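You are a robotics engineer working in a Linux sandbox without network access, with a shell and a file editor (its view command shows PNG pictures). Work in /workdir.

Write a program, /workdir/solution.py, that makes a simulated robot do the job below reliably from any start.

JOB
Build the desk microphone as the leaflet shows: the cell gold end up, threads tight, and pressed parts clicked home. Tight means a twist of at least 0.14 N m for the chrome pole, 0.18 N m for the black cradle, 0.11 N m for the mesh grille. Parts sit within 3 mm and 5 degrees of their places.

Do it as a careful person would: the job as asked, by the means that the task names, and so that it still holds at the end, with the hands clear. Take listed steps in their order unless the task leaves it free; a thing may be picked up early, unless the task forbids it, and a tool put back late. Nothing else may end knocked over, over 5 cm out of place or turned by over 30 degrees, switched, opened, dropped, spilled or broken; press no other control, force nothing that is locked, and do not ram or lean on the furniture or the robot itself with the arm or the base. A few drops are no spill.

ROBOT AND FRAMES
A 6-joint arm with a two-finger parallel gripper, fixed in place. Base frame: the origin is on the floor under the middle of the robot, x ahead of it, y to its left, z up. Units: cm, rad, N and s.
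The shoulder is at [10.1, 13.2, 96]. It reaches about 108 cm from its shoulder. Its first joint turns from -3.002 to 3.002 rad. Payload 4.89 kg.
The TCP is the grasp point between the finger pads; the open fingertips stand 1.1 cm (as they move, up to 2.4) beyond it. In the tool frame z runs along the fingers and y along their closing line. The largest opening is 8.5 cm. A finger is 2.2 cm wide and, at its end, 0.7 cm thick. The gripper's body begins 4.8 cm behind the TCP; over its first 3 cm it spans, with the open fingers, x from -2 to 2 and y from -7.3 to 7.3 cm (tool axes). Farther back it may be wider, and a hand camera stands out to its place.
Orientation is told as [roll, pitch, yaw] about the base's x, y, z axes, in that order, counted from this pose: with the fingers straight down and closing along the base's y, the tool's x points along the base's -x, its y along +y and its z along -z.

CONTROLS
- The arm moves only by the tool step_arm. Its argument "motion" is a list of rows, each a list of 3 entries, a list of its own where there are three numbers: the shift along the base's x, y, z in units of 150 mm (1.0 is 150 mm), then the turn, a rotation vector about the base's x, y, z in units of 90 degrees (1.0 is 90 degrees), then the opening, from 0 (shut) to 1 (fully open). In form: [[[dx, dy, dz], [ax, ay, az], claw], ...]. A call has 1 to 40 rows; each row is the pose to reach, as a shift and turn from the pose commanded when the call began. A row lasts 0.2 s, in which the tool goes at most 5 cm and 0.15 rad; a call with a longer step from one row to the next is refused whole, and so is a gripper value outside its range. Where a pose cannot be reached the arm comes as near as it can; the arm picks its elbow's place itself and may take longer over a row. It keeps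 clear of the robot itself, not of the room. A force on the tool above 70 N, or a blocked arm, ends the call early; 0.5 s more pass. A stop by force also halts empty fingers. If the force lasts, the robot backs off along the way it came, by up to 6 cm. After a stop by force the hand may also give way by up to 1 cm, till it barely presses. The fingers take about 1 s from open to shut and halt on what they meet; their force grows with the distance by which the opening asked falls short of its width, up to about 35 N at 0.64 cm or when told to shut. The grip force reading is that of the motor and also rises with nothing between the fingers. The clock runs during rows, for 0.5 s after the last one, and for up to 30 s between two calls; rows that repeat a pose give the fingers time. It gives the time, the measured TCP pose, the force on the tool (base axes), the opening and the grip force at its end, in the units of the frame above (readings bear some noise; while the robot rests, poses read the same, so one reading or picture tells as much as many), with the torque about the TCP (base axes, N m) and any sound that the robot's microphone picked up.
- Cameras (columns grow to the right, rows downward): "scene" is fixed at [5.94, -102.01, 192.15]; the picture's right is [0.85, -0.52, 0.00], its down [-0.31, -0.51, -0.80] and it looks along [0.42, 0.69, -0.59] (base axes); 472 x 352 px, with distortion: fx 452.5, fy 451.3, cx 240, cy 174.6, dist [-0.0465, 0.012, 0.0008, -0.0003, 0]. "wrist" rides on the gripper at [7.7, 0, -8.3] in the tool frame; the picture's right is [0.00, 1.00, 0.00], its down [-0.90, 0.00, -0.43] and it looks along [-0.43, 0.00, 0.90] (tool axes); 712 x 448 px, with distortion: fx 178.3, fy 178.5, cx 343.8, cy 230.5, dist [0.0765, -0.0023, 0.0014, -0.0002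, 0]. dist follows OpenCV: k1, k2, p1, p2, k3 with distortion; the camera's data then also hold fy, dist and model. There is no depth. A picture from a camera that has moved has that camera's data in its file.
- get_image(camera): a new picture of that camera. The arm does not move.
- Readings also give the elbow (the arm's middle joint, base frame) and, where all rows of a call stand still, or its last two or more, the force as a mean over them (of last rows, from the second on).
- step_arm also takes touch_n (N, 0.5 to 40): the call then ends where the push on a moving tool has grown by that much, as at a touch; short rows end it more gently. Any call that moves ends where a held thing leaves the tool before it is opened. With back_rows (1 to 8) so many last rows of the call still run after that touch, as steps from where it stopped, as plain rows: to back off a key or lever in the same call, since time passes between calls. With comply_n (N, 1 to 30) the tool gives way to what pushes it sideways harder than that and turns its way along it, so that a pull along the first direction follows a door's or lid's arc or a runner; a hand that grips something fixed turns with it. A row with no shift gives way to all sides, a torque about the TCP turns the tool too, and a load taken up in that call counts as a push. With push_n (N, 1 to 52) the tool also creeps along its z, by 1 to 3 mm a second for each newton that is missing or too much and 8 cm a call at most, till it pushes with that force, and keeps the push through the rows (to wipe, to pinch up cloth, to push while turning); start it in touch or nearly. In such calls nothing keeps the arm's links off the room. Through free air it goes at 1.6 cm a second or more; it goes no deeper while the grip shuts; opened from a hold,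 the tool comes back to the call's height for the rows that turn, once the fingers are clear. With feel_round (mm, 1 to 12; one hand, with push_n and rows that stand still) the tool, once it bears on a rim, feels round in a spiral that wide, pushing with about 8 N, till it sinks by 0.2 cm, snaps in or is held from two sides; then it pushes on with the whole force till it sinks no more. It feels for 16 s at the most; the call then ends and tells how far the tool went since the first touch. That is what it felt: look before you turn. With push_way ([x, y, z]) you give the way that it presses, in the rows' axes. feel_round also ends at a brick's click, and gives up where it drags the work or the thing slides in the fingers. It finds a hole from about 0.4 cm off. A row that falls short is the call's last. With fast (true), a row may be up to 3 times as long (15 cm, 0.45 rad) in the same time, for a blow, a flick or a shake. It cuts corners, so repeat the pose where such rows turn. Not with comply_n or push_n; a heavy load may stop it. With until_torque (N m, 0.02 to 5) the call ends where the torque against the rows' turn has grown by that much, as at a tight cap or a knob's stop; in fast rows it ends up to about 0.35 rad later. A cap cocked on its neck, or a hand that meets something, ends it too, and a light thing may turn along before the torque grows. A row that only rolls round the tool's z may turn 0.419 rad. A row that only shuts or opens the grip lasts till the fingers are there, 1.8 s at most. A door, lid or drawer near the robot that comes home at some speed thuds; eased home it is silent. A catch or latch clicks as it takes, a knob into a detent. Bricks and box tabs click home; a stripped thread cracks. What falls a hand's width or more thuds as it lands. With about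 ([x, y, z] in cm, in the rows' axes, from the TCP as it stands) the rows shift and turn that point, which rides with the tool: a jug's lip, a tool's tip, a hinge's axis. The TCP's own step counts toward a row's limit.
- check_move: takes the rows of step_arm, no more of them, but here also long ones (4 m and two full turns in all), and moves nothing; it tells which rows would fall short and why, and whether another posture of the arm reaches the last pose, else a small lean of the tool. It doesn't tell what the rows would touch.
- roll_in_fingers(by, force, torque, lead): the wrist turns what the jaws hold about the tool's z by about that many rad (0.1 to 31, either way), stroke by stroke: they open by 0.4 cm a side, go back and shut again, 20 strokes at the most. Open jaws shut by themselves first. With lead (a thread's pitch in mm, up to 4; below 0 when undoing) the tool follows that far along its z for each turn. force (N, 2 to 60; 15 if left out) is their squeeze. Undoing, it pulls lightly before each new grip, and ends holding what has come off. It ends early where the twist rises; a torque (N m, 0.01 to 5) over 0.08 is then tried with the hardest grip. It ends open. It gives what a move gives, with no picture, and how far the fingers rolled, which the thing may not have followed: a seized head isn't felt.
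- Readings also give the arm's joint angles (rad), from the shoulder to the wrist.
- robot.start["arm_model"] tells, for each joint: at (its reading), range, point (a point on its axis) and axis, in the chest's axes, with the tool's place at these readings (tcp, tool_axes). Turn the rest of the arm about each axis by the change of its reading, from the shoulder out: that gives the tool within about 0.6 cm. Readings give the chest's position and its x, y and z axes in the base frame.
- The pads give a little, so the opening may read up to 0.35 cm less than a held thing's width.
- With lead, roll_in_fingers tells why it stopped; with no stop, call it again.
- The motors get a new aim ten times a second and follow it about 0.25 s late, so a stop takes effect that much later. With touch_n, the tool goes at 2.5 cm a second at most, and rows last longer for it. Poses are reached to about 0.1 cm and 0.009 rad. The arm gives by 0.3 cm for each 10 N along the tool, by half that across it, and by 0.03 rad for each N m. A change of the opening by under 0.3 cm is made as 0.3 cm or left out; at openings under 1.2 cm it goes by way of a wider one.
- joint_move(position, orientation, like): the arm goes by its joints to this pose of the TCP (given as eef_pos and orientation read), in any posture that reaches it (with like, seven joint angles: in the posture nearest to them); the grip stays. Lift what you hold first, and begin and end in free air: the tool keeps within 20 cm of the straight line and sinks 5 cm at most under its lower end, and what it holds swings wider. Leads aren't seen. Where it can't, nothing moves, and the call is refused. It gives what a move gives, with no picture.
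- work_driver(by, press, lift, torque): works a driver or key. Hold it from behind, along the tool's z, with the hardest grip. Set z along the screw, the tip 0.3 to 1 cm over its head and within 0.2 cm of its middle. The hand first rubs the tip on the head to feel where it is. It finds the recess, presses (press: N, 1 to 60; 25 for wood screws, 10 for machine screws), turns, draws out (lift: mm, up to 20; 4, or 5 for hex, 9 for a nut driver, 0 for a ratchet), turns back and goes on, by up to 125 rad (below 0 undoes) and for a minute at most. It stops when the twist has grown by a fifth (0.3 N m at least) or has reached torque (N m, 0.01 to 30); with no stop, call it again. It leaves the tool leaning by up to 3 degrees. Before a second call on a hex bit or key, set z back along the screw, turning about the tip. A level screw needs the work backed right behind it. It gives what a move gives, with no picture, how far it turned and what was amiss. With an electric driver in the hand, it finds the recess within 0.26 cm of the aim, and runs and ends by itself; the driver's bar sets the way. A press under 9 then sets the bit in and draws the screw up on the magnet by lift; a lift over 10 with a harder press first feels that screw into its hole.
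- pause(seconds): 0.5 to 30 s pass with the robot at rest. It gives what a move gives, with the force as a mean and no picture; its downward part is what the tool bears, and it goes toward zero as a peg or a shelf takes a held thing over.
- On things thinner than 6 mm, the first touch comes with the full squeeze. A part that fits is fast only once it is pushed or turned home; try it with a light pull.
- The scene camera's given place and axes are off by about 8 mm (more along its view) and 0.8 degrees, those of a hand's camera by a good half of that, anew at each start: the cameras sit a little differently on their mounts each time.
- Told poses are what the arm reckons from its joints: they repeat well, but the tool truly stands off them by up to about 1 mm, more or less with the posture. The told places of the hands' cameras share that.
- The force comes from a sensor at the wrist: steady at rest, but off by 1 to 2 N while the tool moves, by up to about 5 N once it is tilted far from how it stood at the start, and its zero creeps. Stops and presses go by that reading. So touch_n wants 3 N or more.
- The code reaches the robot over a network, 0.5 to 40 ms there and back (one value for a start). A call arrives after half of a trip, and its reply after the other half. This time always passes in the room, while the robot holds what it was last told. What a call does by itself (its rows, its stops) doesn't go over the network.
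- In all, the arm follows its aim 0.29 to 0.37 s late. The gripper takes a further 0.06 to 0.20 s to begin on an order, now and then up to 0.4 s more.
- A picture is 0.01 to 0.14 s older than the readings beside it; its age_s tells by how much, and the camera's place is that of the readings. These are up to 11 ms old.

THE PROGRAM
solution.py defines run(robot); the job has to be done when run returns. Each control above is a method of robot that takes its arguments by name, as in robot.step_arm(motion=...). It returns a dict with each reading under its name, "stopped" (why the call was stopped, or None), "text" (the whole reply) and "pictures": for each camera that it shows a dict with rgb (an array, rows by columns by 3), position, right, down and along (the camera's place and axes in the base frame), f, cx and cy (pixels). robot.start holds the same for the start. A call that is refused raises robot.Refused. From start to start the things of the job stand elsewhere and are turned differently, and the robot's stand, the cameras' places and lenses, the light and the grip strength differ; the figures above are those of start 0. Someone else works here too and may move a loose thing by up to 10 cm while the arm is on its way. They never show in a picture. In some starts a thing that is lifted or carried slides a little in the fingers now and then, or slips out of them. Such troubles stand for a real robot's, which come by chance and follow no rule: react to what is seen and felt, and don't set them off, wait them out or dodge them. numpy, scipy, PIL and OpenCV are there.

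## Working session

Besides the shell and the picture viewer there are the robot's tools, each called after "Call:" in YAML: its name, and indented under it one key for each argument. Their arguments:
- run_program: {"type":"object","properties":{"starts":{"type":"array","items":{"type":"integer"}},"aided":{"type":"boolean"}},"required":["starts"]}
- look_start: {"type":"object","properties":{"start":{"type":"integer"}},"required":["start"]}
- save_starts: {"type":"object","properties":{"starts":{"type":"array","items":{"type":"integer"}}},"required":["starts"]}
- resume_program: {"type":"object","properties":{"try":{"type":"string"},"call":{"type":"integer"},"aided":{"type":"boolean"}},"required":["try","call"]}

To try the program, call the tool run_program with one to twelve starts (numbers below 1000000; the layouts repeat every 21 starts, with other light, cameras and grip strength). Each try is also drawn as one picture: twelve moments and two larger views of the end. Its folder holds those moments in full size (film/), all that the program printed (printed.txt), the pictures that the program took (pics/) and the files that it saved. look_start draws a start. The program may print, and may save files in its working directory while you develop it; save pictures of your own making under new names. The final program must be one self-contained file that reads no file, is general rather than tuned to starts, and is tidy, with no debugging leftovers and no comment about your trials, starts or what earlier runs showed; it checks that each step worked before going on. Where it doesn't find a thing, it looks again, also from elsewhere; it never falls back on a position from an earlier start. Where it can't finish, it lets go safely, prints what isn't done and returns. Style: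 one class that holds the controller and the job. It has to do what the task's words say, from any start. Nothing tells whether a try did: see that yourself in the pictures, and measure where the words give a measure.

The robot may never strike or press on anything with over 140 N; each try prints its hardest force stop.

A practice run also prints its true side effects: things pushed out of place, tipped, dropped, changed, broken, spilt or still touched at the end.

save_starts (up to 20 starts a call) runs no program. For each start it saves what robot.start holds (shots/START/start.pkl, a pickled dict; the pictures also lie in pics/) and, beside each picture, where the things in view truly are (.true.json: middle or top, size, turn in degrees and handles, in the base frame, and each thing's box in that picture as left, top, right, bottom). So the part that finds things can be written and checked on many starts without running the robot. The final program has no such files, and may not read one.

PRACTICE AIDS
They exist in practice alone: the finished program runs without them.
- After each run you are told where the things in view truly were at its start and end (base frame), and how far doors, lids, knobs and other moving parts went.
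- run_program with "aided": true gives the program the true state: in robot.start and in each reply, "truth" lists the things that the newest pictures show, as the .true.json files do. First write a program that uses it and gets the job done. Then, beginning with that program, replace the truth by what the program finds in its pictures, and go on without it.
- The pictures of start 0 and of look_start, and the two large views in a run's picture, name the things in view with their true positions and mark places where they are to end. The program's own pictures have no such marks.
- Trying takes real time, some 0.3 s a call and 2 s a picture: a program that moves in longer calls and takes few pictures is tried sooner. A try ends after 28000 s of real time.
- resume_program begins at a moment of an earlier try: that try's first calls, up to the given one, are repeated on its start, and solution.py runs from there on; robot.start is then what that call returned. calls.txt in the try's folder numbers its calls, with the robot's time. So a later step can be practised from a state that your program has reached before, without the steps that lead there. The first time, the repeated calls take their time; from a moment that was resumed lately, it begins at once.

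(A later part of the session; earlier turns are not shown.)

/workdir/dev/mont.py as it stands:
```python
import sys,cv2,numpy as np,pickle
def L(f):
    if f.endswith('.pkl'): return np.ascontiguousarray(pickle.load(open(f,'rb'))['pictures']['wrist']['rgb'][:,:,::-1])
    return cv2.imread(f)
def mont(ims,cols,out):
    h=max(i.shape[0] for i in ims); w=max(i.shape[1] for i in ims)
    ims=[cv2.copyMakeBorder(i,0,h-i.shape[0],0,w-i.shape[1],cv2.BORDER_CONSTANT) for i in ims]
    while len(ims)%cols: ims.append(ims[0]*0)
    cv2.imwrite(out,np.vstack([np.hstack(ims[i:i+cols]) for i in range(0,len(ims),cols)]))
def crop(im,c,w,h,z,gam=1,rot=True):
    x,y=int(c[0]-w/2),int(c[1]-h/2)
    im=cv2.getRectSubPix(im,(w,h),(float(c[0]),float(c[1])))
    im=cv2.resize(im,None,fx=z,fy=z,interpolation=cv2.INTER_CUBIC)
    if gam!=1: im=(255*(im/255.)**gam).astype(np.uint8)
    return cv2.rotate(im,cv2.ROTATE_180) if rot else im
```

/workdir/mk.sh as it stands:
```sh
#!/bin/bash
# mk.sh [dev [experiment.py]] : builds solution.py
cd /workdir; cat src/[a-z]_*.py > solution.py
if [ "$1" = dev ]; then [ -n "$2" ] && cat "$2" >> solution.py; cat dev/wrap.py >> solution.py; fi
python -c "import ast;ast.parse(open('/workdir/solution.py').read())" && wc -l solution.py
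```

```bash
cd /workdir; sed -n 331,600p src/f_job.py; cat dev/wrap.py dev/mock.py dev/t37.py dev/ed.py dev/show.py
```

```text
            self.let_go()
            self.approach(name, following)
        self.close_on(name, holds[-1])
        self.glide(shifted(self.tool, LIFT * Z))

    def set_down(self, goal, height=LIFT):
        """Carries the held part over a goal, lowers it till it bears and lets go."""
        name, tool = self.held, goal @ self.hold
        self.travel(first_in_reach(shifted(tool, np.outer(np.arange(height, 1, -.5), Z))))
        self.feel_towards(shifted(tool, -Z), 2)
        if name == 'shield' and self.tool[2, 3] > tool[2, 3] + .5:
            self.feel_round()
        self.things[name], self.offered = goal, False
        self.let_go()

    def whim(self, count):
        """Random numbers that vary the plans, more so after each setback."""
        return .25 * self.setbacks * self.rng.random(count)

    def free_spots(self, name):
        """Spots for setting a part down, the roomiest and nearest first, with what each costs."""
        at, depth, width, _ = self.top
        spots = spots_on(at, depth - 5, width - 6, 2)
        spots = spots[length((spots - SHOULDER)[:, :2]) < 88]
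        gaps = distance(self.obstacles(name), spots[:, None] + np.outer([.5, 4, 9], Z)).min(1) - SHAPES[name].radius
        costs = .5 * np.maximum(6 - gaps, 0) + .03 * length(spots - self.things[name][:3, 3])
        best = [k for k in np.argsort(costs) if gaps[k] > 1.5]
        return spots[best], costs[best]

    def plan_shift(self, name):
        """A grasp and a goal that stand a part on a free spot, or else lay it down so that it can be stood up next."""
        at, solids = self.things[name], self.obstacles(name)
        spots, costs = self.free_spots(name)
        keep = list(islice((k for k, spot in enumerate(spots) if plan_centring(name, pose(spot), solids, .45) is not None), 20))
        goals = pose(spots[keep])[:, None] @ spins(16)
        plan = plan_transfer(name, at, (0, 12, 24, 35, 45, 55, 65, 80), goals, costs[keep], solids, self.whim)
        if plan or name == 'ring':
            return plan
        goals, costs = (pose(spots[:60])[:, None] @ rests(name, 12)[1]).reshape(-1, 4, 4), np.repeat(costs[:60], 12)
        raising = grasp(name, 50 * DEGREE, np.mean(PARTS[name].stretch), -.5)
        keep = np.flatnonzero(room_to_handle(name, goals, raising, solids) > 1.3)[:80]
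        return plan_transfer(name, at, (60, 75, 83, 90, 97, 105, 120, 135), goals[keep, None] @ spins(48), costs[keep], solids, self.whim)

    def shift(self, name):
        plan = self.plan_shift(name)
        if not plan:
            raise Setback(f'the {name} cannot be got at')
        self.take(name, [plan[0]])
        self.set_down(plan[1])

    def fetch(self, name):
        """Takes a round part from above, centred, and gives its place on the base. It is first stood up where that is needed."""
        for _ in range(4):
            holds = plan_centring(name, self.things[name], self.obstacles(name))
            if holds is not None:
                self.take(name, holds)
                places = self.sweep(name, self.hold)
                nearest = np.argmin(length(rotation_between(self.things[name], self.things['base'] @ places)))
                return places[0 if PARTS[name].fixing == 'screw' else nearest]
            self.shift(name)
        raise Setback(f'the {name} cannot be stood up')

    def fetch_shield(self):
        """Takes the shield by its sleeve in a way that suits the socket, and gives its place on the base."""
        self.find_socket()
        base, at = self.things['base'], self.things['shield']
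        views = self.look_down(at, SHAPES['shield'].height) if upright(at) else self.study(carry(at, 3 * Z[None])[0], 10)
        at = self.things['shield'] = self.confirm('shield', views)
        goal, stem = base @ seat('shield'), SHAPES['shield'].solids[2:]
        solids = self.obstacles('shield', 'base') + placed(SHAPES['base'].solids + SHAPES['socket'].solids, base) + placed(stem, at) + placed(stem, goal)
        plan = plan_transfer('shield', at, (30, 37, 45, 55, 65), (goal @ spins(2))[None], np.zeros(1), solids, self.whim)
        if not plan:
            raise Setback('the shield cannot be got at')
        self.take('shield', [plan[0]])
        return np.linalg.inv(base) @ plan[1]

    # ------------------------------------------------------------ fitting

    def rise(self):
        """How far the held part is above its seat, or if it has slid, how far it would be."""
        return (self.tool @ np.linalg.inv(self.hold))[2, 3] - TABLE - PARTS[self.held].seat

    def overlap(self, name):
        """How far a part goes over or into what bears it."""
        return (SHAPES['socket'] if name == 'shield' else stack(self.built)).height - PARTS[name].seat

    def sweep(self, name, hold):
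        """A part's places on the base over the longest clear turn of the hand that holds it, in the screwing sense."""
        roll = joints_for(self.things['base'] @ seat(name) @ hold)[5]
        places = seat(name) @ pose(0 * Z, about(Z, roll - np.arange(-2.8, 2.81, .07)))
        clear = room(self.things['base'] @ places @ hold, PARTS[name].width + GAPE, self.obstacles(name, 'base', *self.built)) > .8
        places = max(np.split(places[clear], np.flatnonzero(np.diff(np.flatnonzero(clear)) > 1) + 1), key=len)
        if len(places) < (12 if PARTS[name].fixing == 'screw' else 1):
            raise Setback('there is no room round the base')
        return places

    def feel_round(self):
        self.move([self.tool], push_n=8, feel_round=4, push_way=DOWN)
        self.move([self.tool], 8, push_n=1, push_way=DOWN)

    def twist(self):
        return abs(self.reply['wrist_torque'][2])

    def screw(self, name, angle):
        """Turns the part between the fingers on by up to an angle, and tells whether that has made it tight."""
        aim = PARTS[name].tight + .07
        for poses in self.rolled(angle, .07):
            if self.move(poses, 2, push_n=6, until_torque=max(aim - self.twist(), .03)) or self.twist() > aim:
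                return self.twist() > PARTS[name].tight + .03
        return False

    def engage(self, name, stroke, weight):
        """Tells whether the held part, which bears on something, is in. Where its height leaves a doubt, it is tried."""
        part = PARTS[name]
        if part.fixing == 'screw':
            self.screw(name, stroke)
            here = self.tool
            self.move(straight(here, shifted(here, .4 * Z), .1), 4)
            pull = weight - self.reply['contact_force'][2]
            self.glide(shifted(self.tool, -.25 * Z))
            return pull > 2.5
        if self.rise() < part.loose + .17 and name != 'shield':
            return True
        if part.fixing == 'press':
            self.press(27)
            self.move([self.tool], 8, push_n=1, push_way=DOWN)
            return self.clicked
        return self.rise() < self.overlap(name) - .5

    def offer(self, name):
        """Fetches a part and leaves it in its place on the base, where it still has to be fixed."""
        place, over = self.fetch_shield() if name == 'shield' else self.fetch(name), self.overlap(name)
        seated, slack = self.things['base'] @ place @ self.hold, PARTS[name].stretch[1] - PARTS[name].tip
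        stroke = .035 * len(self.sweep(name, self.hold)) if PARTS[name].fixing == 'screw' else 0
        self.offered, self.clicked = True, False
        self.travel(first_in_reach(shifted(seated, np.outer(over + np.arange(slack + .7, .6, -.2), Z))))
        weight = self.reply['contact_force'][2]
        held = placed(SHAPES[name].solids, self.tool @ np.linalg.inv(self.hold))
        if length((self.confirm('base', [without(self.look(), held)]) - self.things['base'])[:3, 3]) > .8:
            raise Setback('the base is not where it was')
        if not self.feel_towards(shifted(seated, (over + .6) * Z), .3):
            self.settle(shifted(seated, (over + .6) * Z))
            if not self.feel_towards(shifted(seated, -.7 * Z), over + 1.3):
                raise Setback(f'the {name} does not come to bear')
        if not self.engage(name, stroke, weight):
            self.feel_round()
            if not self.engage(name, stroke, weight):
                raise Setback(f'the {name} does not go in')
        self.things[name] = self.things['base'] @ place
        self.let_go()

    def tighten(self, name):
        """Screws a part home stroke by stroke."""
        part, hold = PARTS[name], grasp(name, 0, PARTS[name].tip + PARTS[name].loose / 2, 0)
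        places = self.things['base'] @ self.sweep(name, hold)
        stroke, self.things[name] = .07 * (len(places) - 1), places[0]
        self.approach(name, hold)
        self.close_on(name, hold)
        self.held, first = None, joints_for(self.tool)[5]
        for _ in range(int(6 * 2 * np.pi / stroke) + 1):
            tight = self.screw(name, stroke)
            self.grip(part.width + GAPE)
            if tight:
                return self.glide(drawn_back(self.tool, lead(name, hold)))
            for poses in self.rolled(first - joints_for(self.tool)[5], .35):
                self.move(poses, 2)
            self.settle(places[0] @ hold)
            self.grip(part.shut)
        raise Setback(f'the {name} does not get tight')

    def gauge(self, name, force=0):
        """Feels with the fingertips how far a part's top is above where it belongs, after a push if a force is given."""
        part, base = PARTS[name], self.things['base']
        height = part.seat + SHAPES[name].height + fingertip(part.probe)
        tools = pose(base[:3, 3] + height * Z, hand_axes(0)) @ spins(24)
        tool = tools[np.argmax(np.minimum(room(tools, OPEN, self.obstacles(name, 'base', *self.built)), 2)
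                               - .1 * abs(joints_for(tools)[:, 5] - joints_for(self.tool)[5]))]
        above = first_in_reach(shifted(tool, np.outer(np.arange(min(self.overlap(name), 2.5) + .8, .5, -.2), Z)))
        self.travel(above)
        self.grip(part.probe)
        touched = self.feel_towards(shifted(tool, -.6 * Z), 2)
        if touched and force and self.tool[2, 3] - tool[2, 3] < part.loose + .25:
            self.press(force)
            self.move([self.tool], 8, push_n=2, push_way=DOWN)
        rise = self.tool[2, 3] - tool[2, 3] if touched else -np.inf
        self.glide(above)
        return rise

    def fix(self, name):
        """Tightens or presses a part that has been offered, and makes sure that it is home."""
        part = PARTS[name]
        self.things[name] = self.things['base'] @ seat(name)
        self.examine(name)
        rise = self.gauge(name, 36 * (part.fixing == 'press' and not self.clicked))
        if rise < -.45:
            self.offered = False
            self.forget(name)
            raise Setback(f'the {name} is not on the base')
        if rise > part.loose + .25:
            self.things[name] = shifted(self.things['base'] @ seat(name), rise * Z)
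            self.shift(name)
            raise Setback(f'the {name} was not in its place')
        if part.fixing == 'screw':
            self.tighten(name)
            self.examine(name)
            rise = self.gauge(name)
        if abs(rise) > .25 + .2 * (part.fixing == 'lay') or part.fixing == 'press' and not self.clicked:
            raise Setback(f'the {name} is not home')

    def back_off(self):
        """Puts back what is held, or lets go of it where it is fast, and opens the hand."""
        name = self.held
        if name:
            at = self.tool @ np.linalg.inv(self.hold)
            on_base = self.offered and length((at - self.things['base'] @ seat(name))[:2, 3]) < 2
            lift = self.overlap(name) + SLIDE + 1 - self.rise() if on_base else LIFT
            if self.feel_towards(first_in_reach(shifted(self.tool, np.outer(np.linspace(max(lift, .5), .5, 12), Z))), .3, 5) and on_base:
                self.things[name] = at
                self.let_go()
            else:
                self.set_down(self.things[name], LIFT + SLIDE)
        elif self.opening < self.reply['opening'] - .3:
            self.grip(min(self.reply['opening'] + GAPE, OPEN))

    def assemble(self, name):
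        if self.setbacks or not self.built:
            self.back_off()
            self.survey(name)
            if name == 'shield' or not self.offered:
                self.examine(name)
        if name == 'shield':
            if not self.clicked:
                self.offer(name)
            self.confirm(name, self.look_down(self.things[name], SHAPES[name].height), .1)
        else:
            if not self.offered:
                self.offer(name)
            self.fix(name)
        self.built.append(name)
        self.put('base', self.things['base'])

    def retire(self):
        """Puts down what is held and takes the hand away from the work."""
        for _ in range(3):
            try:
                self.back_off()
                bearing = heading(self.tool[:3, 3] - SHOULDER)
                return self.travel(pose(SHOULDER + about(Z, bearing) @ [55, 0, 22], hand_axes(bearing)))
            except Setback as setback:
                print(f'while retiring: {setback}')

    def build(self):
        for name in PARTS:
            self.offered, self.clicked, self.setbacks = False, False, 0
            while name not in self.built and self.setbacks < ATTEMPTS:
                try:
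                    self.assemble(name)
                except Setback as setback:
                    self.setbacks += 1
                    print(f'{name}: {setback}')
            if name not in self.built:
                break
        self.retire()
        missing = [name for name in PARTS if name not in self.built]
        print(f'Not done: {", ".join(missing)}.' if missing else 'The microphone is built.')


def run(robot):
    MicrophoneBuilder(robot).build()


# ================= DEV WRAPPER =================
import pickle as _pk, sys as _sys, time as _tm, traceback as _tb
_LOG=[]; _B=[None]
def _where():
    f=_sys._getframe(2); out=[]
    while f:
        if f.f_locals.get('self') is _B[0] and f.f_code.co_name not in('move','follow','<genexpr>','<listcomp>','<lambda>','build'):
            n=f.f_locals.get('name'); out.append(f.f_code.co_name+('(%s)'%n if f.f_code.co_name=='assemble' else ''))
        f=f.f_back
    return out[::-1]
def _state():
    b=_B[0]; return dict(things=dict(b.things),held=b.held,hold=b.hold,built=list(b.built),mount=b.mount,cpu=_tm.process_time(),wall=_tm.time()) if b and hasattr(b,'held') else {}
class _Rec:
    def __init__(s,r): s.r=r; s.start=r.start; s.Refused=r.Refused; _LOG.append(('start',{},r.start,[],{}))
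    def __getattr__(s,n):
        f=getattr(s.r,n)
        def g(**kw):
            w=_where(); st=_state(); o=f(**kw); _LOG.append((n,kw,o,w,st)); return o
        return g
_fit=fit
def fit(views,body,at,*a,**k):
    r=_fit(views,body,at,*a,**k); c=_sys._getframe(1).f_code.co_name
    if c not in('search','<genexpr>','calibrated'):
        _LOG.append(('fit',dict(name=next((n for n,b in SHAPES.items() if b is body),'stack'),guess=at,views=len(views)),vars(r),_where(),_state()))
    return r
_SB=Setback.__init__
def _sb(self,*a): _SB(self,*a); _LOG.append(('setback',{},dict(text=str(a)),_where(),_state()))
Setback.__init__=_sb
_init=MicrophoneBuilder.__init__
def _i(self,r): _B[0]=self; _init(self,r)
MicrophoneBuilder.__init__=_i
_run=run
def run(robot):
    t=_tm.time()
    try: (globals().get('EXPERIMENT') or _run)(_Rec(robot))
    except Exception: print(''.join(_tb.format_exc().splitlines(True)[-7:]))
    finally:
        _pk.dump(_LOG,open('log.pkl','wb')); print('calls',sum(l[0]=='step_arm' for l in _LOG),'pics',sum(l[0]=='get_image' for l in _LOG),'cpu %.0f wall %.0f'%(_tm.process_time(),_tm.time()-t))
"""mock.py layouts seeds : kinematic run of the whole job on (perturbed) true layouts"""
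import dv
from dv import *
W=poses()
def fake_fit(views,body,at,*a,**k): return SimpleNamespace(at=at,score=1,area=999,colour=2,lines=.5,quality=6)
dv.fit=fake_fit; dv.without=lambda v,s:v
class Mock(MicrophoneBuilder):
    low=9
    def put_tool(self,t):
        self.reply.update(eef_pos=t[:3,3].copy(),orientation=Rotation.from_matrix(t[:3,:3]@hand_axes(0).T).as_euler('xyz'))
    def move(self,poses,still=3,**o):
        P=np.array([self.tool,*poses]); self.rows+=len(P)+still; self.calls+=1
        if leeway(joints_for(P)).min()<-.03: self.notes.append('RANGE %s %s'%(sys._getframe(2).f_code.co_name+'/'+sys._getframe(3).f_code.co_name,np.round(joints_for(P)[leeway(joints_for(P)).argmin()],2)))
        self.put_tool(P[-1]); self.reply['opening']=max(self.opening,PARTS[self.name].width if sys._getframe(2).f_code.co_name in('close_on','tighten') or self.held else 0); return False
    def feel_towards(self,goal,slow=1.5,force=4):
        c=sys._getframe(1).f_code.co_name; up={'set_down':1,'gauge':.6,'offer':.7*(slow>1)}.get(c,0)
        self.move([shifted(goal,up*Z)]); return up>0
    def look(self,*a): return None
    def take_stock(self,*a): pass
    def engage(self,*a): self.clicked=True; return True
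    def screw(self,name,angle): self.notes+=['stroke %s %.1f'%(name,angle)]*(angle<3); return True
    def find_socket(self):
        base=self.things['base']; self.study(base[:3,3]+2*Z,15); self.study(carry(base,SOCKET+2.5*Z[None])[0],7)
    def assemble(self,name): self.name=name; super().assemble(name)
    def set_down(self,goal,*a): self.notes+=['lay '+self.name]*(not upright(goal)); super().set_down(goal,*a)
def world(s,seed):
    rng=np.random.default_rng(seed*100+s); P,T=survey(s); A=dict(W[s]); top=table_frame(T)@pose((-10.7,-15,0))
    if seed:
        G=pose(A['base'][:3,3])@pose([*rng.uniform([-4,-5],[min(4,89.5-A['base'][0,3]),5]),0],about(Z,rng.uniform(-.06,.06)))@pose(-A['base'][:3,3])
        A={n:G@a for n,a in A.items()}; top=G@top; A['base']=A['base']@pose(0*Z,about(Z,rng.uniform(0,7)))
        for n in list(PARTS)[:-1]:
            for k in range(200):
                c=middle(SHAPES[n],A[n])*[1,1,0]; far=rng.random()<.15
                a=pose(c+about(Z,rng.uniform(0,7))@X*(rng.uniform(5,10) if far else rng.uniform(0,2)))@pose(0*Z,about(Z,rng.uniform(0,7)))@pose(-c)@A[n]
                S=[o for m,b in A.items() if m!=n for o in placed(SHAPES[m].bulk,b)]; pts=carry(a,SHAPES[n].faces[::9,:3])
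                if distance(S,pts).min()>2 and distance([solid(top,18,50,67)],pts).max()<0: A[n]=a; break
    return A,top
def trial(s,seed):
    class R: start=dict(eef_pos=np.array([58.8,-2.5,111.6]),orientation=np.zeros(3),opening=8.5,contact_force=[0,0,0])
    b=Mock(R); b.things,at=world(s,seed); b.notes=[]; b.rows=b.calls=0; depth,width=20.7,69; b.top=solid(at,depth,0,width)
    b.walls=[solid(at @ pose((depth + 20) * X), 20, 200, 200)] + [solid(at @ pose(side * (width + 19) * Y), 200, 200, 20) for side in (-1, 1)]
    dv.print=lambda t:b.notes.append(t) if 'is built' not in t else None
    t0=time.time(); b.build(); return b,time.time()-t0
if __name__=='__main__':
    for seed in eval(sys.argv[2]):
        for s in eval(sys.argv[1]):
            b,t=trial(s,seed); sys.stdout.write('%d/%d %.0fs rows %d %s\n'%(s,seed,t,b.rows,'; '.join(dict.fromkeys(b.notes)))); sys.stdout.flush()
from mock import *
import mock,traceback
_route=dv.route
def r2(start,goal,clearance,cruise,rng):
    t=time.time(); r=_route(start,goal,clearance,cruise,rng); t=time.time()-t
    if r is None or t>3:
        st='/'.join(f.name for f in traceback.extract_stack()[3:-2])
        sys.stdout.write('   %s %s %.1fs\n     start %s %s %s\n     goal %s %s %s ends %s\n'%(st,'FAIL' if r is None else 'slow',t,start[:3,3],start[:3,2],joints_for(start),goal[:3,3],goal[:3,2],joints_for(goal),clearance(np.array([start,goal]))))
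    return r
dv.route=r2
for s,seed in eval(sys.argv[1]):
    b,t=trial(s,seed); sys.stdout.write('%d/%d %s base %s socket %s\n'%(s,seed,list(dict.fromkeys(b.notes)),b.things['base'][:3,3],b.things['base'][:3,0]))
def sub(path, old, new):
    path='/workdir/src/'+path; s=open(path).read(); assert s.count(old)==1, (path, old, s.count(old)); open(path,'w').write(s.replace(old,new))
def between(path, a, b, new):
    path='/workdir/src/'+path; s=open(path).read(); assert s.count(a)==1,(a,s.count(a)); i=s.index(a); j=s.index(b,i+1); open(path,'w').write(s[:i]+new+s[j:])
"""show.py RUN [regex on the stack] : condensed log"""
from dv import *
import re,os
def load(run):
    d=glob.glob(f'/workdir/runs/{run}*')[0] if '_' not in run else f'/workdir/runs/{run}'
    return pickle.load(open(d+'/log.pkl','rb'))
def truth_of(o): return {NAMES[t['name']]:t for t in o.get('truth',[]) if t['name'] in NAMES}
KNOWN=('time_s','eef_pos','orientation','contact_force','wrist_torque','opening','grip_force','joint','elbow','chest','mean force','taken')
def extra(o):
    t=' | '.join(l for l in o['text'].split('\n') if not l.startswith(KNOWN))
    return t.replace("the force on the tool changed by as much as was asked; the commanded pose now lies on the row's line, as far along as the tool got",'touch').replace('stopped in row','row').replace('; the commanded pose is now the measured one','')
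if __name__=='__main__':
    log=load(sys.argv[1]); pat=sys.argv[2] if len(sys.argv)>2 else '.'; T={}; k=0
    for i,(n,kw,o,w,st) in enumerate(log):
        lab='/'.join(w).replace('assemble','')
        if n in('get_image','step_arm'): k+=1
        if n=='get_image': T=truth_of(o)
        if not re.search(pat,lab+' '+n): continue
        if n=='step_arm':
            opt=' '.join(f'{a}={b}' for a,b in kw.items() if a not in('motion','push_way'))
            print(k,lab[-42:],len(kw['motion']),opt,'t%.0f'%o['time_s'],np.array(o['eef_pos']),'q6 %.2f'%o['joint angles'][-1],'F',o['contact_force'],'Tz',o['wrist_torque'][2],'w',o['opening'],extra(o))
        elif n=='fit':
            nm=kw['name']; b=SHAPES['base' if nm=='stack' else nm]; t=T.get('base' if nm=='stack' else nm)
            e=10*(middle(b,o['at'])-t['centre']) if t else None
            print(k,lab[-42:],'FIT',nm,'moved',np.round(10*(middle(b,o['at'])-middle(b,kw['guess'])),1),'%.1fdeg'%(length(rotation_between(kw['guess'],o['at'])[0])/DEGREE),'err',None if e is None else np.round(e,1),'tilt',t and t['tilt'],'col %.2f lin %.2f area %.0f'%(o['colour'],o['lines'],o['area']))
        elif n=='setback': print(k,lab,'SETBACK',o['text'])
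def views_of(log,pat,mount=None):
    """(index, view, truth, state) of the pictures whose label matches"""
    out=[]; last=None; k=0; leaf=[l[4]['things']['leaflet'] for l in log if l[4] and 'leaflet' in l[4].get('things',{})][-1]; inv=np.linalg.inv(leaf)
    for n,kw,o,w,st in log:
        if n in('get_image','step_arm'): k+=1
        if n in('step_arm','start'): last=o
        if n=='get_image' and re.search(pat,'/'.join(w)):
            v=rawview(o['pictures']['wrist'],np.zeros(6)); v.at=v.told@(st['mount'] if mount is None else mount); v.tool=tool_of(last); v.opening=last['opening']; mask_hand(v,.15)
            develop(v,lambda p:(lambda q:(q[:,0]>-29)&(q[:,0]<-10)&(np.abs(q[:,1])<45))(carry(inv,p))); v.k=k; v.truth=truth_of(o); v.st=st; v.label='/'.join(w); out.append(v)
    return out
```

```bash
cd /workdir; ./mk.sh dev; cat dev/dv.py; ls runs | tail -5
```

```text
1488 solution.py
"""dev helpers on top of the program's modules"""
import sys,pickle,glob,time
sys.path.insert(0,'/workdir/dev')
from mont import mont,crop
for _f in sorted(glob.glob('/workdir/src/[a-z]_*.py')): exec(compile(open(_f).read(),_f,'exec'))
np.set_printoptions(precision=2,suppress=True,linewidth=190)
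FIX=pickle.load(open('/workdir/data/fix.pkl','rb'))
NAMES={'round stand base':'base','chrome pole':'pole','red damping ring':'ring','black cradle':'cradle','green cell':'cell','gold topped capsule':'capsule','mesh grille':'grille','pop shield':'shield','oak parts block':'block','microphone barrel':'barrel','leaflet':'leaflet','fern':'fern','pen pot':'pens'}
def rawview(pic,fix):
    told=pose(pic['position'],np.stack([pic['right'],pic['down'],pic['along']],1))
    return SimpleNamespace(rgb=pic['rgb'],told=told,at=told@pose(fix[:3],turn(fix[3:6])),dist=[float(x) for x in pic['dist']],lens=[float(pic[k]) for k in('f','fy','cx','cy')])
def overlay(v,items,centre=None,half=6,size=340,gam=0.65):
    """items: (body,pose)"""
    b,at=items[0]; c=carry(at,np.array([[0,0,b.height/2]]))[0] if centre is None else np.array(centre,float)
    q=project(v,c); w=half*v.lens[0]/((c-v.at[:3,3])@v.at[:3,2]); z=size/(2*w)
    M=np.array([[z,0,size/2-z*q[0]],[0,z,size/2-z*q[1]]],float)
    im=cv2.warpAffine(np.ascontiguousarray(v.rgb[:,:,::-1]),M,(size,size),flags=cv2.INTER_CUBIC); im=(255*(im/255.)**gam).astype(np.uint8)
    for b,at in items:
        P=carry(at,b.creases[outline(v,b,at),:3]); P=P[~hidden(v,P,placed(b.solids,at))]
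        for a in project(v,P)*z+M[:,2]:
            if np.abs(a).max()<5000: cv2.circle(im,(int(a[0]*8),int(a[1]*8)),7,(0,255,0),-1,cv2.LINE_AA,3)
    return im
def survey(s):
    log=pickle.load(open(f'/workdir/data/survey{s}.pkl','rb')); P=[]; T={}
    for n,kw,o in log:
        for t in o.get('truth',[]):
            if t['name'] in NAMES: T[NAMES[t['name']]]=t
        if 'eef_pos' in o: last=o
        if n=='get_image': P.append((o['pictures']['wrist'],last))
    return P,T
def lying(c,yaw,b): 
    R=about(Z,yaw)@about(Y,np.pi/2); return pose(np.array([c[0],c[1],TABLE+b.radius])-R[:,2]*b.height/2,R)
def tool_of(r): return pose(r['eef_pos'],Rotation.from_euler('xyz',r['orientation']).as_matrix()@hand_axes(0))
def table_frame(T):
    f=T['fern']; R=about(Z,(f['yaw']+90)*DEGREE); o=np.array(f['centre'])+R@[6.2,-40,0]; o[2]=TABLE
    return pose(o,R)
def devview(pic,r,fix,desk):
    v=rawview(pic,fix); v.tool=tool_of(r); v.opening=r['opening']; mask_hand(v,.15); inv=np.linalg.inv(desk)
    def top(p):
        q=carry(inv,p); return (q[:,0]>-29)&(q[:,0]<-10)&(np.abs(q[:,1])<45)
    develop(v,top); return v
def standing(t,dy=0): return pose([*t['centre'][:2],t['foot_top_z'][0]],about(Z,(t['yaw']+dy)*DEGREE))
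def poses():
    W=pickle.load(open('/workdir/data/poses.pkl','rb'))
    for A in W.values(): A['books']=A.pop('magazines')
    return W
026_start48
026_start49
026_start50
026_start51
027_start48
```

Call:
run_program:
  starts: [52,54]
  aided: true

```text
start 52: the program ran to its end; ended at 2042 s after 736 calls; force stops 0; side effects: none; picture: runs/028_start52/film.png
truly, at the start (base frame, cm): round stand base middle [81.7, 15.3, 81.7], turned 67.0 degrees; red damping ring middle [94.5, -7.4, 80.4], turned -178.0 degrees; green cell middle [102.1, -19.1, 82.5], turned -146.0 degrees; chrome pole middle [75.4, -8.3, 81.1], turned -136.0 degrees; black cradle middle [76.2, -0.9, 82.1], turned 70.0 degrees; microphone barrel middle [80.1, 40.9, 81.9], turned -103.0 degrees; gold topped capsule middle [86.4, 38.7, 81.5], turned 11.0 degrees; mesh grille middle [88.0, 29.3, 82.1], turned 65.0 degrees; pop shield middle [83.0, -17.3, 92.1], turned -2.0 degrees
truly, at the end (base frame, cm): round stand base middle [81.8, 14.9, 81.7], turned 67.0 degrees; red damping ring middle [81.8, 14.9, 88.7], turned 153.0 degrees; chrome pole middle [81.8, 14.9, 86.2], turned 42.0 degrees; black cradle middle [81.8, 14.9, 91.2], turned -152.0 degrees; microphone barrel middle [81.8, 14.9, 95.2], turned -118.0 degrees; mesh grille middle [81.8, 14.9, 100.6], turned 95.0 degrees; pop shield middle [83.9, 20.0, 93.1], turned -112.0 degrees
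truly, parts that move: top sideboard drawer slides from 0 (shut) to 308 (open) mm: 0 at the start, 0 to 0 on the way, 0 at the end; left sideboard door turns from 0 (shut) to 108 (open) degrees: 0 at the start, 0 to 0 on the way, 0 at the end
pole: the pole does not go in
barrel: the barrel has slipped
grille: the grille has slipped
grille: the grille does not go in
shield: the base is not where it was
The microphone is built.
calls 613 pics 121 cpu 163 wall 816

start 54: the program ran to its end; ended at 1589 s after 595 calls; force stops 0; side effects: none; picture: runs/028_start54/film.png
truly, at the start (base frame, cm): round stand base middle [78.8, 9.8, 81.7], turned -77.0 degrees; red damping ring middle [72.7, 31.0, 80.4], turned -56.0 degrees; green cell middle [75.2, -7.4, 82.5], turned 120.0 degrees; chrome pole middle [85.3, -7.8, 81.1], turned 79.0 degrees; black cradle middle [73.2, 44.1, 82.1], turned -47.0 degrees; microphone barrel middle [81.2, 35.3, 81.9], turned -154.0 degrees; gold topped capsule middle [70.5, 22.4, 81.5], turned -177.0 degrees; mesh grille middle [80.4, 25.7, 82.1], turned 91.0 degrees; pop shield middle [74.0, -23.0, 92.1], turned 0.0 degrees; oak parts block middle [74.0, -17.8, 81.1], turned -90.0 degrees
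truly, at the end (base frame, cm): round stand base middle [78.4, 10.4, 81.7], turned -74.0 degrees; red damping ring middle [78.5, 10.3, 88.7], turned -64.0 degrees; chrome pole middle [78.4, 10.4, 86.2], turned 107.0 degrees; black cradle middle [78.4, 10.4, 91.2], turned 61.0 degrees; microphone barrel middle [78.4, 10.4, 95.2], turned -170.0 degrees; mesh grille middle [78.4, 10.4, 100.6], turned 21.0 degrees; pop shield middle [80.0, 5.1, 93.1], turned 107.0 degrees; oak parts block middle [74.0, -17.8, 81.1], turned -90.0 degrees
truly, parts that move: top sideboard drawer slides from 0 (shut) to 308 (open) mm: 0 at the start, 0 to 0 on the way, 0 at the end; left sideboard door turns from 0 (shut) to 108 (open) degrees: 0 at the start, 0 to 0 on the way, 0 at the end
cradle: the cradle does not go in
capsule: the capsule is not where it was
grille: the grille does not go in
The microphone is built.
calls 507 pics 88 cpu 108 wall 617
```

```bash
cd /workdir/dev; python show.py 028_start52 'assemble|\(pole\)/(offer|fix|back_off)' | grep -v -E 'travel|tour|take_stock' | cut -c1-230 | head -120
```

```text
26 pole)/offer/fetch/shift/take/confirm/refit FIT pole moved [-0.6 -1.8  0. ] 0.4deg err [ 1.  -1.1  0. ] tilt 90 col 2.38 lin 0.43 area 1055
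27 fer/fetch/shift/take/close_on/settle/glide 4  t86 [ 72.78 -10.94  85.06] q6 1.80 F [-0.5, -0.7, -1.5] Tz 0.06 w 3.94 
28 fer/fetch/shift/take/close_on/settle/glide 4  t87 [ 72.68 -10.99  85.07] q6 1.81 F [0.1, -0.5, -1.2] Tz 0.08 w 3.94 
29 fer/fetch/shift/take/close_on/settle/glide 4  t89 [ 72.73 -10.84  84.97] q6 1.80 F [0.0, -0.4, -1.5] Tz 0.07 w 3.94 
30 fer/fetch/shift/take/close_on/feel_towards 16 touch_n=4 t93 [75.2  -8.64 82.61] q6 1.90 F [-0.4, -0.7, -1.3] Tz 0.06 w 3.94 
31 pole)/offer/fetch/shift/take/close_on/grip 1  t94 [75.26 -8.58 82.61] q6 1.90 F [-0.4, -0.2, -1.8] Tz 0.05 w 2.21 
32 (pole)/offer/fetch/shift/take/glide 6  t96 [75.28 -8.56 85.6 ] q6 1.90 F [0.0, -0.5, -3.2] Tz 0.06 w 2.21 
35 e)/offer/fetch/shift/set_down/feel_towards 22 touch_n=4 t110 [86.79  1.46 84.31] q6 -1.00 F [0.1, -0.5, -0.2] Tz 0.03 w 2.21 row 16: touch
36 le)/offer/fetch/shift/set_down/let_go/grip 1  t111 [86.79  1.46 84.31] q6 -1.00 F [-0.6, 0.0, -0.6] Tz 0.0 w 3.88 
37 e)/offer/fetch/shift/set_down/let_go/glide 7  t113 [84.8  -0.43 88.14] q6 -1.04 F [-0.4, -0.3, -1.1] Tz 0.01 w 3.88 
40 (pole)/offer/fetch/take/confirm/refit FIT pole moved [1.3 0.2 0. ] 0.0deg err [1.4 1.  0.5] tilt 0 col 2.18 lin 0.40 area 472
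41 le)/offer/fetch/take/close_on/settle/glide 4  t123 [87.87  2.46 91.4 ] q6 1.70 F [-0.1, -0.1, 0.5] Tz 0.01 w 3.88 
42 le)/offer/fetch/take/close_on/settle/glide 4  t125 [87.79  2.42 91.29] q6 1.71 F [0.0, -0.5, -0.2] Tz 0.0 w 3.88 
43 le)/offer/fetch/take/close_on/settle/glide 4  t126 [87.73  2.52 91.32] q6 1.70 F [0.2, 0.0, -0.4] Tz 0.0 w 3.88 
44 le)/offer/fetch/take/close_on/feel_towards 20 touch_n=4 t131 [87.79  2.47 85.08] q6 1.70 F [-0.7, -0.1, -0.6] Tz 0.01 w 3.88 
45 (pole)/offer/fetch/take/close_on/grip 1  t132 [87.81  2.48 85.  ] q6 1.70 F [0.8, -0.4, -0.2] Tz 0.01 w 2.18 
46 (pole)/offer/fetch/take/let_go/grip 1  t134 [87.81  2.48 85.  ] q6 1.70 F [0.4, -0.1, -0.2] Tz 0.01 w 3.88 
47 (pole)/offer/fetch/take/let_go/glide 8  t136 [87.85  2.48 91.81] q6 1.70 F [0.2, -0.2, -0.6] Tz -0.01 w 3.88 
49 le)/offer/fetch/take/close_on/settle/glide 4  t141 [87.74  2.41 91.33] q6 0.13 F [-0.2, -0.4, 0.6] Tz 0.01 w 3.88 
50 le)/offer/fetch/take/close_on/settle/glide 4  t143 [87.85  2.48 91.33] q6 0.12 F [0.2, -0.3, -0.2] Tz 0.01 w 3.88 
51 le)/offer/fetch/take/close_on/settle/glide 4  t144 [87.85  2.46 91.34] q6 0.13 F [0.1, 0.1, -0.1] Tz 0.0 w 3.88 
52 le)/offer/fetch/take/close_on/feel_towards 20 touch_n=4 t149 [87.77  2.54 85.01] q6 0.13 F [0.0, -0.2, 0.3] Tz 0.0 w 3.88 
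53 (pole)/offer/fetch/take/close_on/grip 1  t150 [87.77  2.53 85.01] q6 0.13 F [-0.2, -1.0, 0.3] Tz 0.01 w 2.18 
54 (pole)/offer/fetch/take/glide 6  t152 [87.78  2.54 87.99] q6 0.13 F [-0.2, 0.0, -1.5] Tz 0.0 w 2.18 
57 (pole)/offer/confirm/refit FIT base moved [-0.3  0.3  0. ] 0.0deg err [0.2 0.8 0. ] tilt 0 col 2.95 lin 0.49 area 8176
58 (pole)/offer/feel_towards 13 touch_n=4 t164 [81.8  15.35 89.03] q6 -2.81 F [-0.3, 0.1, -1.0] Tz 0.0 w 2.18 
59 (pole)/offer/feel_towards 21 touch_n=4 t167 [81.73 15.31 87.85] q6 -2.80 F [-0.5, -0.9, 0.8] Tz 0.02 w 2.18 row 11: touch
60 (pole)/offer/engage/screw 23 push_n=6 until_torque=0.19000000000000003 t172 [81.67 15.29 87.8 ] q6 -1.35 F [-5.0, -1.7, 4.0] Tz 0.03 w 2.18 
61 (pole)/offer/engage/screw 22 push_n=6 until_torque=0.18000000000000002 t177 [81.64 15.33 87.76] q6 0.04 F [-4.9, 0.4, 4.3] Tz 0.02 w 2.18 
62 (pole)/offer/engage 9  t180 [81.64 15.33 87.76] q6 0.04 F [-4.0, 0.2, -1.3] Tz 0.01 w 2.18 
63 (pole)/offer/engage/glide 4  t181 [81.65 15.33 87.76] q6 0.04 F [-4.6, 0.1, 2.4] Tz 0.01 w 2.18 
64 (pole)/offer/feel_round 4 push_n=8 feel_round=4 t186 [81.62 15.33 87.76] q6 0.04 F [1.1, 0.4, 0.1] Tz 0.01 w 2.18 the tool went since the first touch: [-0.03, 0.0, 0.0] | row 4: it sank and bears again, or is held from two side
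65 (pole)/offer/feel_round 9 push_n=1 t188 [81.62 15.33 87.76] q6 0.04 F [0.2, 0.4, -0.5] Tz 0.01 w 2.18 
66 (pole)/offer/engage/screw 23 push_n=6 until_torque=0.2 t193 [81.65 15.34 87.75] q6 1.49 F [2.7, 1.0, 3.6] Tz 0.03 w 2.18 
67 (pole)/offer/engage/screw 22 push_n=6 until_torque=0.18000000000000002 t198 [81.71 15.34 87.73] q6 2.88 F [2.0, 0.7, 3.5] Tz 0.03 w 2.18 
68 (pole)/offer/engage 9  t201 [81.7  15.34 87.74] q6 2.88 F [3.5, 1.6, -3.6] Tz 0.02 w 2.18 
69 (pole)/offer/engage/glide 4  t202 [81.7  15.34 87.73] q6 2.88 F [2.1, 1.3, 1.5] Tz 0.01 w 2.18 
69 (pole)/offer SETBACK ('the pole does not go in',)
70 (pole)/back_off/feel_towards 16 touch_n=5 t203 [81.57 15.29 87.71] q6 2.88 F [-2.6, -0.7, -2.8] Tz 0.01 w 2.18 row 3: touch
71 (pole)/back_off/let_go/grip 1  t205 [81.59 15.29 87.73] q6 2.88 F [-0.1, -0.4, 0.5] Tz 0.0 w 3.88 
72 (pole)/back_off/let_go/glide 8  t207 [81.61 15.31 94.56] q6 2.88 F [-0.3, 0.0, -0.4] Tz -0.01 w 3.88 
96 (pole)/fix/gauge/grip 1  t268 [81.58 15.33 94.47] q6 1.59 F [-0.1, -0.4, -0.9] Tz -0.01 w 0.0 
97 (pole)/fix/gauge/feel_towards 19 touch_n=4 t271 [81.57 15.33 92.95] q6 1.59 F [-0.3, -0.3, 1.2] Tz 0.0 w 0.0 row 12: touch
98 (pole)/fix/gauge/glide 5  t273 [81.56 15.22 94.48] q6 1.59 F [0.3, 0.1, -0.4] Tz -0.02 w 0.0 
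101 (pole)/fix/tighten/close_on/settle/glide 4  t284 [81.59 15.36 93.52] q6 -2.80 F [-0.3, -0.3, -0.3] Tz 0.0 w 3.88 
102 (pole)/fix/tighten/close_on/settle/glide 4  t286 [81.56 15.25 93.47] q6 -2.80 F [0.1, -0.4, 0.1] Tz 0.0 w 3.88 
103 (pole)/fix/tighten/close_on/settle/glide 4  t287 [81.57 15.26 93.57] q6 -2.80 F [0.2, -0.1, -0.2] Tz 0.0 w 3.88 
104 (pole)/fix/tighten/close_on/feel_towards 20 touch_n=4 t292 [81.61 15.32 87.5 ] q6 -2.80 F [-0.2, -0.3, 0.0] Tz 0.01 w 3.88 
105 (pole)/fix/tighten/close_on/grip 1  t294 [81.59 15.27 87.52] q6 -2.80 F [-0.8, -2.7, 0.3] Tz 0.0 w 2.21 
106 (pole)/fix/tighten/screw 29 push_n=6 until_torque=0.21000000000000002 t300 [81.52 15.26 87.46] q6 -0.93 F [-3.7, -2.6, 4.5] Tz 0.03 w 2.21 
107 (pole)/fix/tighten/screw 29 push_n=6 until_torque=0.18000000000000002 t306 [81.51 15.33 87.39] q6 0.94 F [-1.9, 0.5, 4.8] Tz 0.03 w 2.21 
108 (pole)/fix/tighten/screw 29 push_n=6 until_torque=0.18000000000000002 t313 [81.59 15.3  87.36] q6 2.80 F [-1.1, -1.8, 6.4] Tz 0.02 w 2.21 
109 (pole)/fix/tighten/grip 1  t315 [81.59 15.3  87.36] q6 2.80 F [0.0, -0.1, 0.0] Tz -0.01 w 3.88 
110 (pole)/fix/tighten 8  t317 [81.62 15.29 87.08] q6 0.70 F [0.0, -0.1, -0.5] Tz 0.0 w 3.88 
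111 (pole)/fix/tighten 7  t319 [81.61 15.28 87.04] q6 -1.05 F [-0.2, 0.0, -0.3] Tz 0.0 w 3.88 
112 (pole)/fix/tighten 7  t321 [81.62 15.29 87.05] q6 -2.79 F [0.1, -0.3, -0.1] Tz 0.0 w 3.88 
113 (pole)/fix/tighten/settle/glide 4  t323 [81.56 15.38 87.56] q6 -2.80 F [0.2, -0.6, -1.0] Tz -0.02 w 3.88 
114 (pole)/fix/tighten/settle/glide 4  t324 [81.57 15.22 87.48] q6 -2.81 F [0.2, -0.1, -0.5] Tz 0.01 w 3.88 
115 (pole)/fix/tighten/settle/glide 4  t326 [81.59 15.34 87.56] q6 -2.79 F [0.0, -0.5, 0.1] Tz 0.01 w 3.88 
116 (pole)/fix/tighten/grip 1  t327 [81.57 15.29 87.59] q6 -2.79 F [0.1, -0.7, 0.0] Tz 0.0 w 2.21 
117 (pole)/fix/tighten/screw 29 push_n=6 until_torque=0.21000000000000002 t334 [81.53 15.28 87.54] q6 -0.93 F [-2.0, -0.2, 7.3] Tz 0.02 w 2.21 
118 (pole)/fix/tighten/screw 29 push_n=6 until_torque=0.19000000000000003 t340 [81.56 15.3  87.48] q6 0.94 F [-1.4, -1.5, 6.0] Tz 0.03 w 2.21 
119 (pole)/fix/tighten/screw 29 push_n=6 until_torque=0.18000000000000002 t347 [81.58 15.26 87.43] q6 2.80 F [-2.4, -0.6, 5.3] Tz 0.02 w 2.21 
120 (pole)/fix/tighten/grip 1  t348 [81.58 15.27 87.44] q6 2.80 F [-0.4, -0.4, -0.4] Tz 0.0 w 3.88 
121 (pole)/fix/tighten 8  t351 [81.58 15.29 87.1 ] q6 0.71 F [0.4, -0.4, -0.2] Tz 0.0 w 3.88 
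122 (pole)/fix/tighten 7  t353 [81.59 15.26 87.09] q6 -1.04 F [-0.2, -0.4, 0.3] Tz -0.01 w 3.88 
123 (pole)/fix/tighten 7  t355 [81.58 15.27 87.1 ] q6 -2.80 F [0.0, -0.4, 0.4] Tz 0.01 w 3.88 
124 (pole)/fix/tighten/settle/glide 4  t356 [81.58 15.3  87.49] q6 -2.80 F [-0.3, -0.3, -0.4] Tz 0.0 w 3.88 
125 (pole)/fix/tighten/grip 1  t358 [81.58 15.29 87.49] q6 -2.80 F [-0.3, -0.7, -0.4] Tz -0.01 w 2.18 
126 (pole)/fix/tighten/screw 29 push_n=6 until_torque=0.2 t364 [81.57 15.29 87.44] q6 -0.93 F [-1.5, -0.7, 5.5] Tz 0.03 w 2.18 
127 (pole)/fix/tighten/screw 29 push_n=6 until_torque=0.18000000000000002 t371 [81.55 15.3  87.4 ] q6 0.93 F [-1.5, -0.7, 5.7] Tz 0.02 w 2.18 
128 (pole)/fix/tighten/screw 29 push_n=6 until_torque=0.19000000000000003 t377 [81.56 15.3  87.35] q6 2.80 F [-2.8, -0.3, 7.3] Tz 0.02 w 2.18 
129 (pole)/fix/tighten/grip 1  t379 [81.56 15.3  87.36] q6 2.80 F [-0.3, -0.2, -0.1] Tz 0.0 w 3.88 
130 (pole)/fix/tighten 8  t381 [81.55 15.29 87.  ] q6 0.70 F [0.1, 0.0, -0.1] Tz 0.0 w 3.88 
131 (pole)/fix/tighten 7  t383 [81.57 15.29 87.03] q6 -1.05 F [0.0, -0.2, 0.2] Tz 0.01 w 3.88 
132 (pole)/fix/tighten 7  t386 [81.57 15.28 87.03] q6 -2.80 F [-0.3, -0.3, 0.4] Tz -0.01 w 3.88 
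133 (pole)/fix/tighten/settle/glide 4  t387 [81.58 15.28 87.52] q6 -2.81 F [0.3, -0.6, -0.9] Tz 0.0 w 3.88 
134 (pole)/fix/tighten/grip 1  t388 [81.58 15.29 87.52] q6 -2.81 F [0.2, 0.0, -0.9] Tz 0.02 w 2.18 
135 (pole)/fix/tighten/screw 29 push_n=6 until_torque=0.19000000000000003 t395 [81.56 15.28 87.48] q6 -0.93 F [-1.6, 0.0, 5.5] Tz 0.01 w 2.18 
136 (pole)/fix/tighten/screw 29 push_n=6 until_torque=0.2 t398 [81.55 15.28 87.48] q6 -0.28 F [-0.5, -0.2, 0.4] Tz -0.22 w 2.18 row 11: the torque grew by the amount asked
137 (pole)/fix/tighten/grip 1  t399 [81.55 15.28 87.48] q6 -0.28 F [-0.1, -0.6, -0.6] Tz 0.0 w 3.88 
138 (pole)/fix/tighten/glide 8  t402 [81.58 15.3  93.92] q6 -0.28 F [0.1, -0.5, -1.0] Tz -0.01 w 3.88 
145 (pole)/fix/gauge/grip 1  t416 [81.65 15.26 94.54] q6 1.60 F [-0.1, -0.3, 0.1] Tz 0.0 w 0.0 
146 (pole)/fix/gauge/feel_towards 19 touch_n=4 t420 [81.65 15.26 92.5 ] q6 1.59 F [0.1, -0.5, 0.7] Tz 0.02 w 0.0 row 16: touch
147 (pole)/fix/gauge/glide 5  t422 [81.54 15.25 94.53] q6 1.59 F [-0.1, -0.1, -0.2] Tz -0.01 w 0.0 
```

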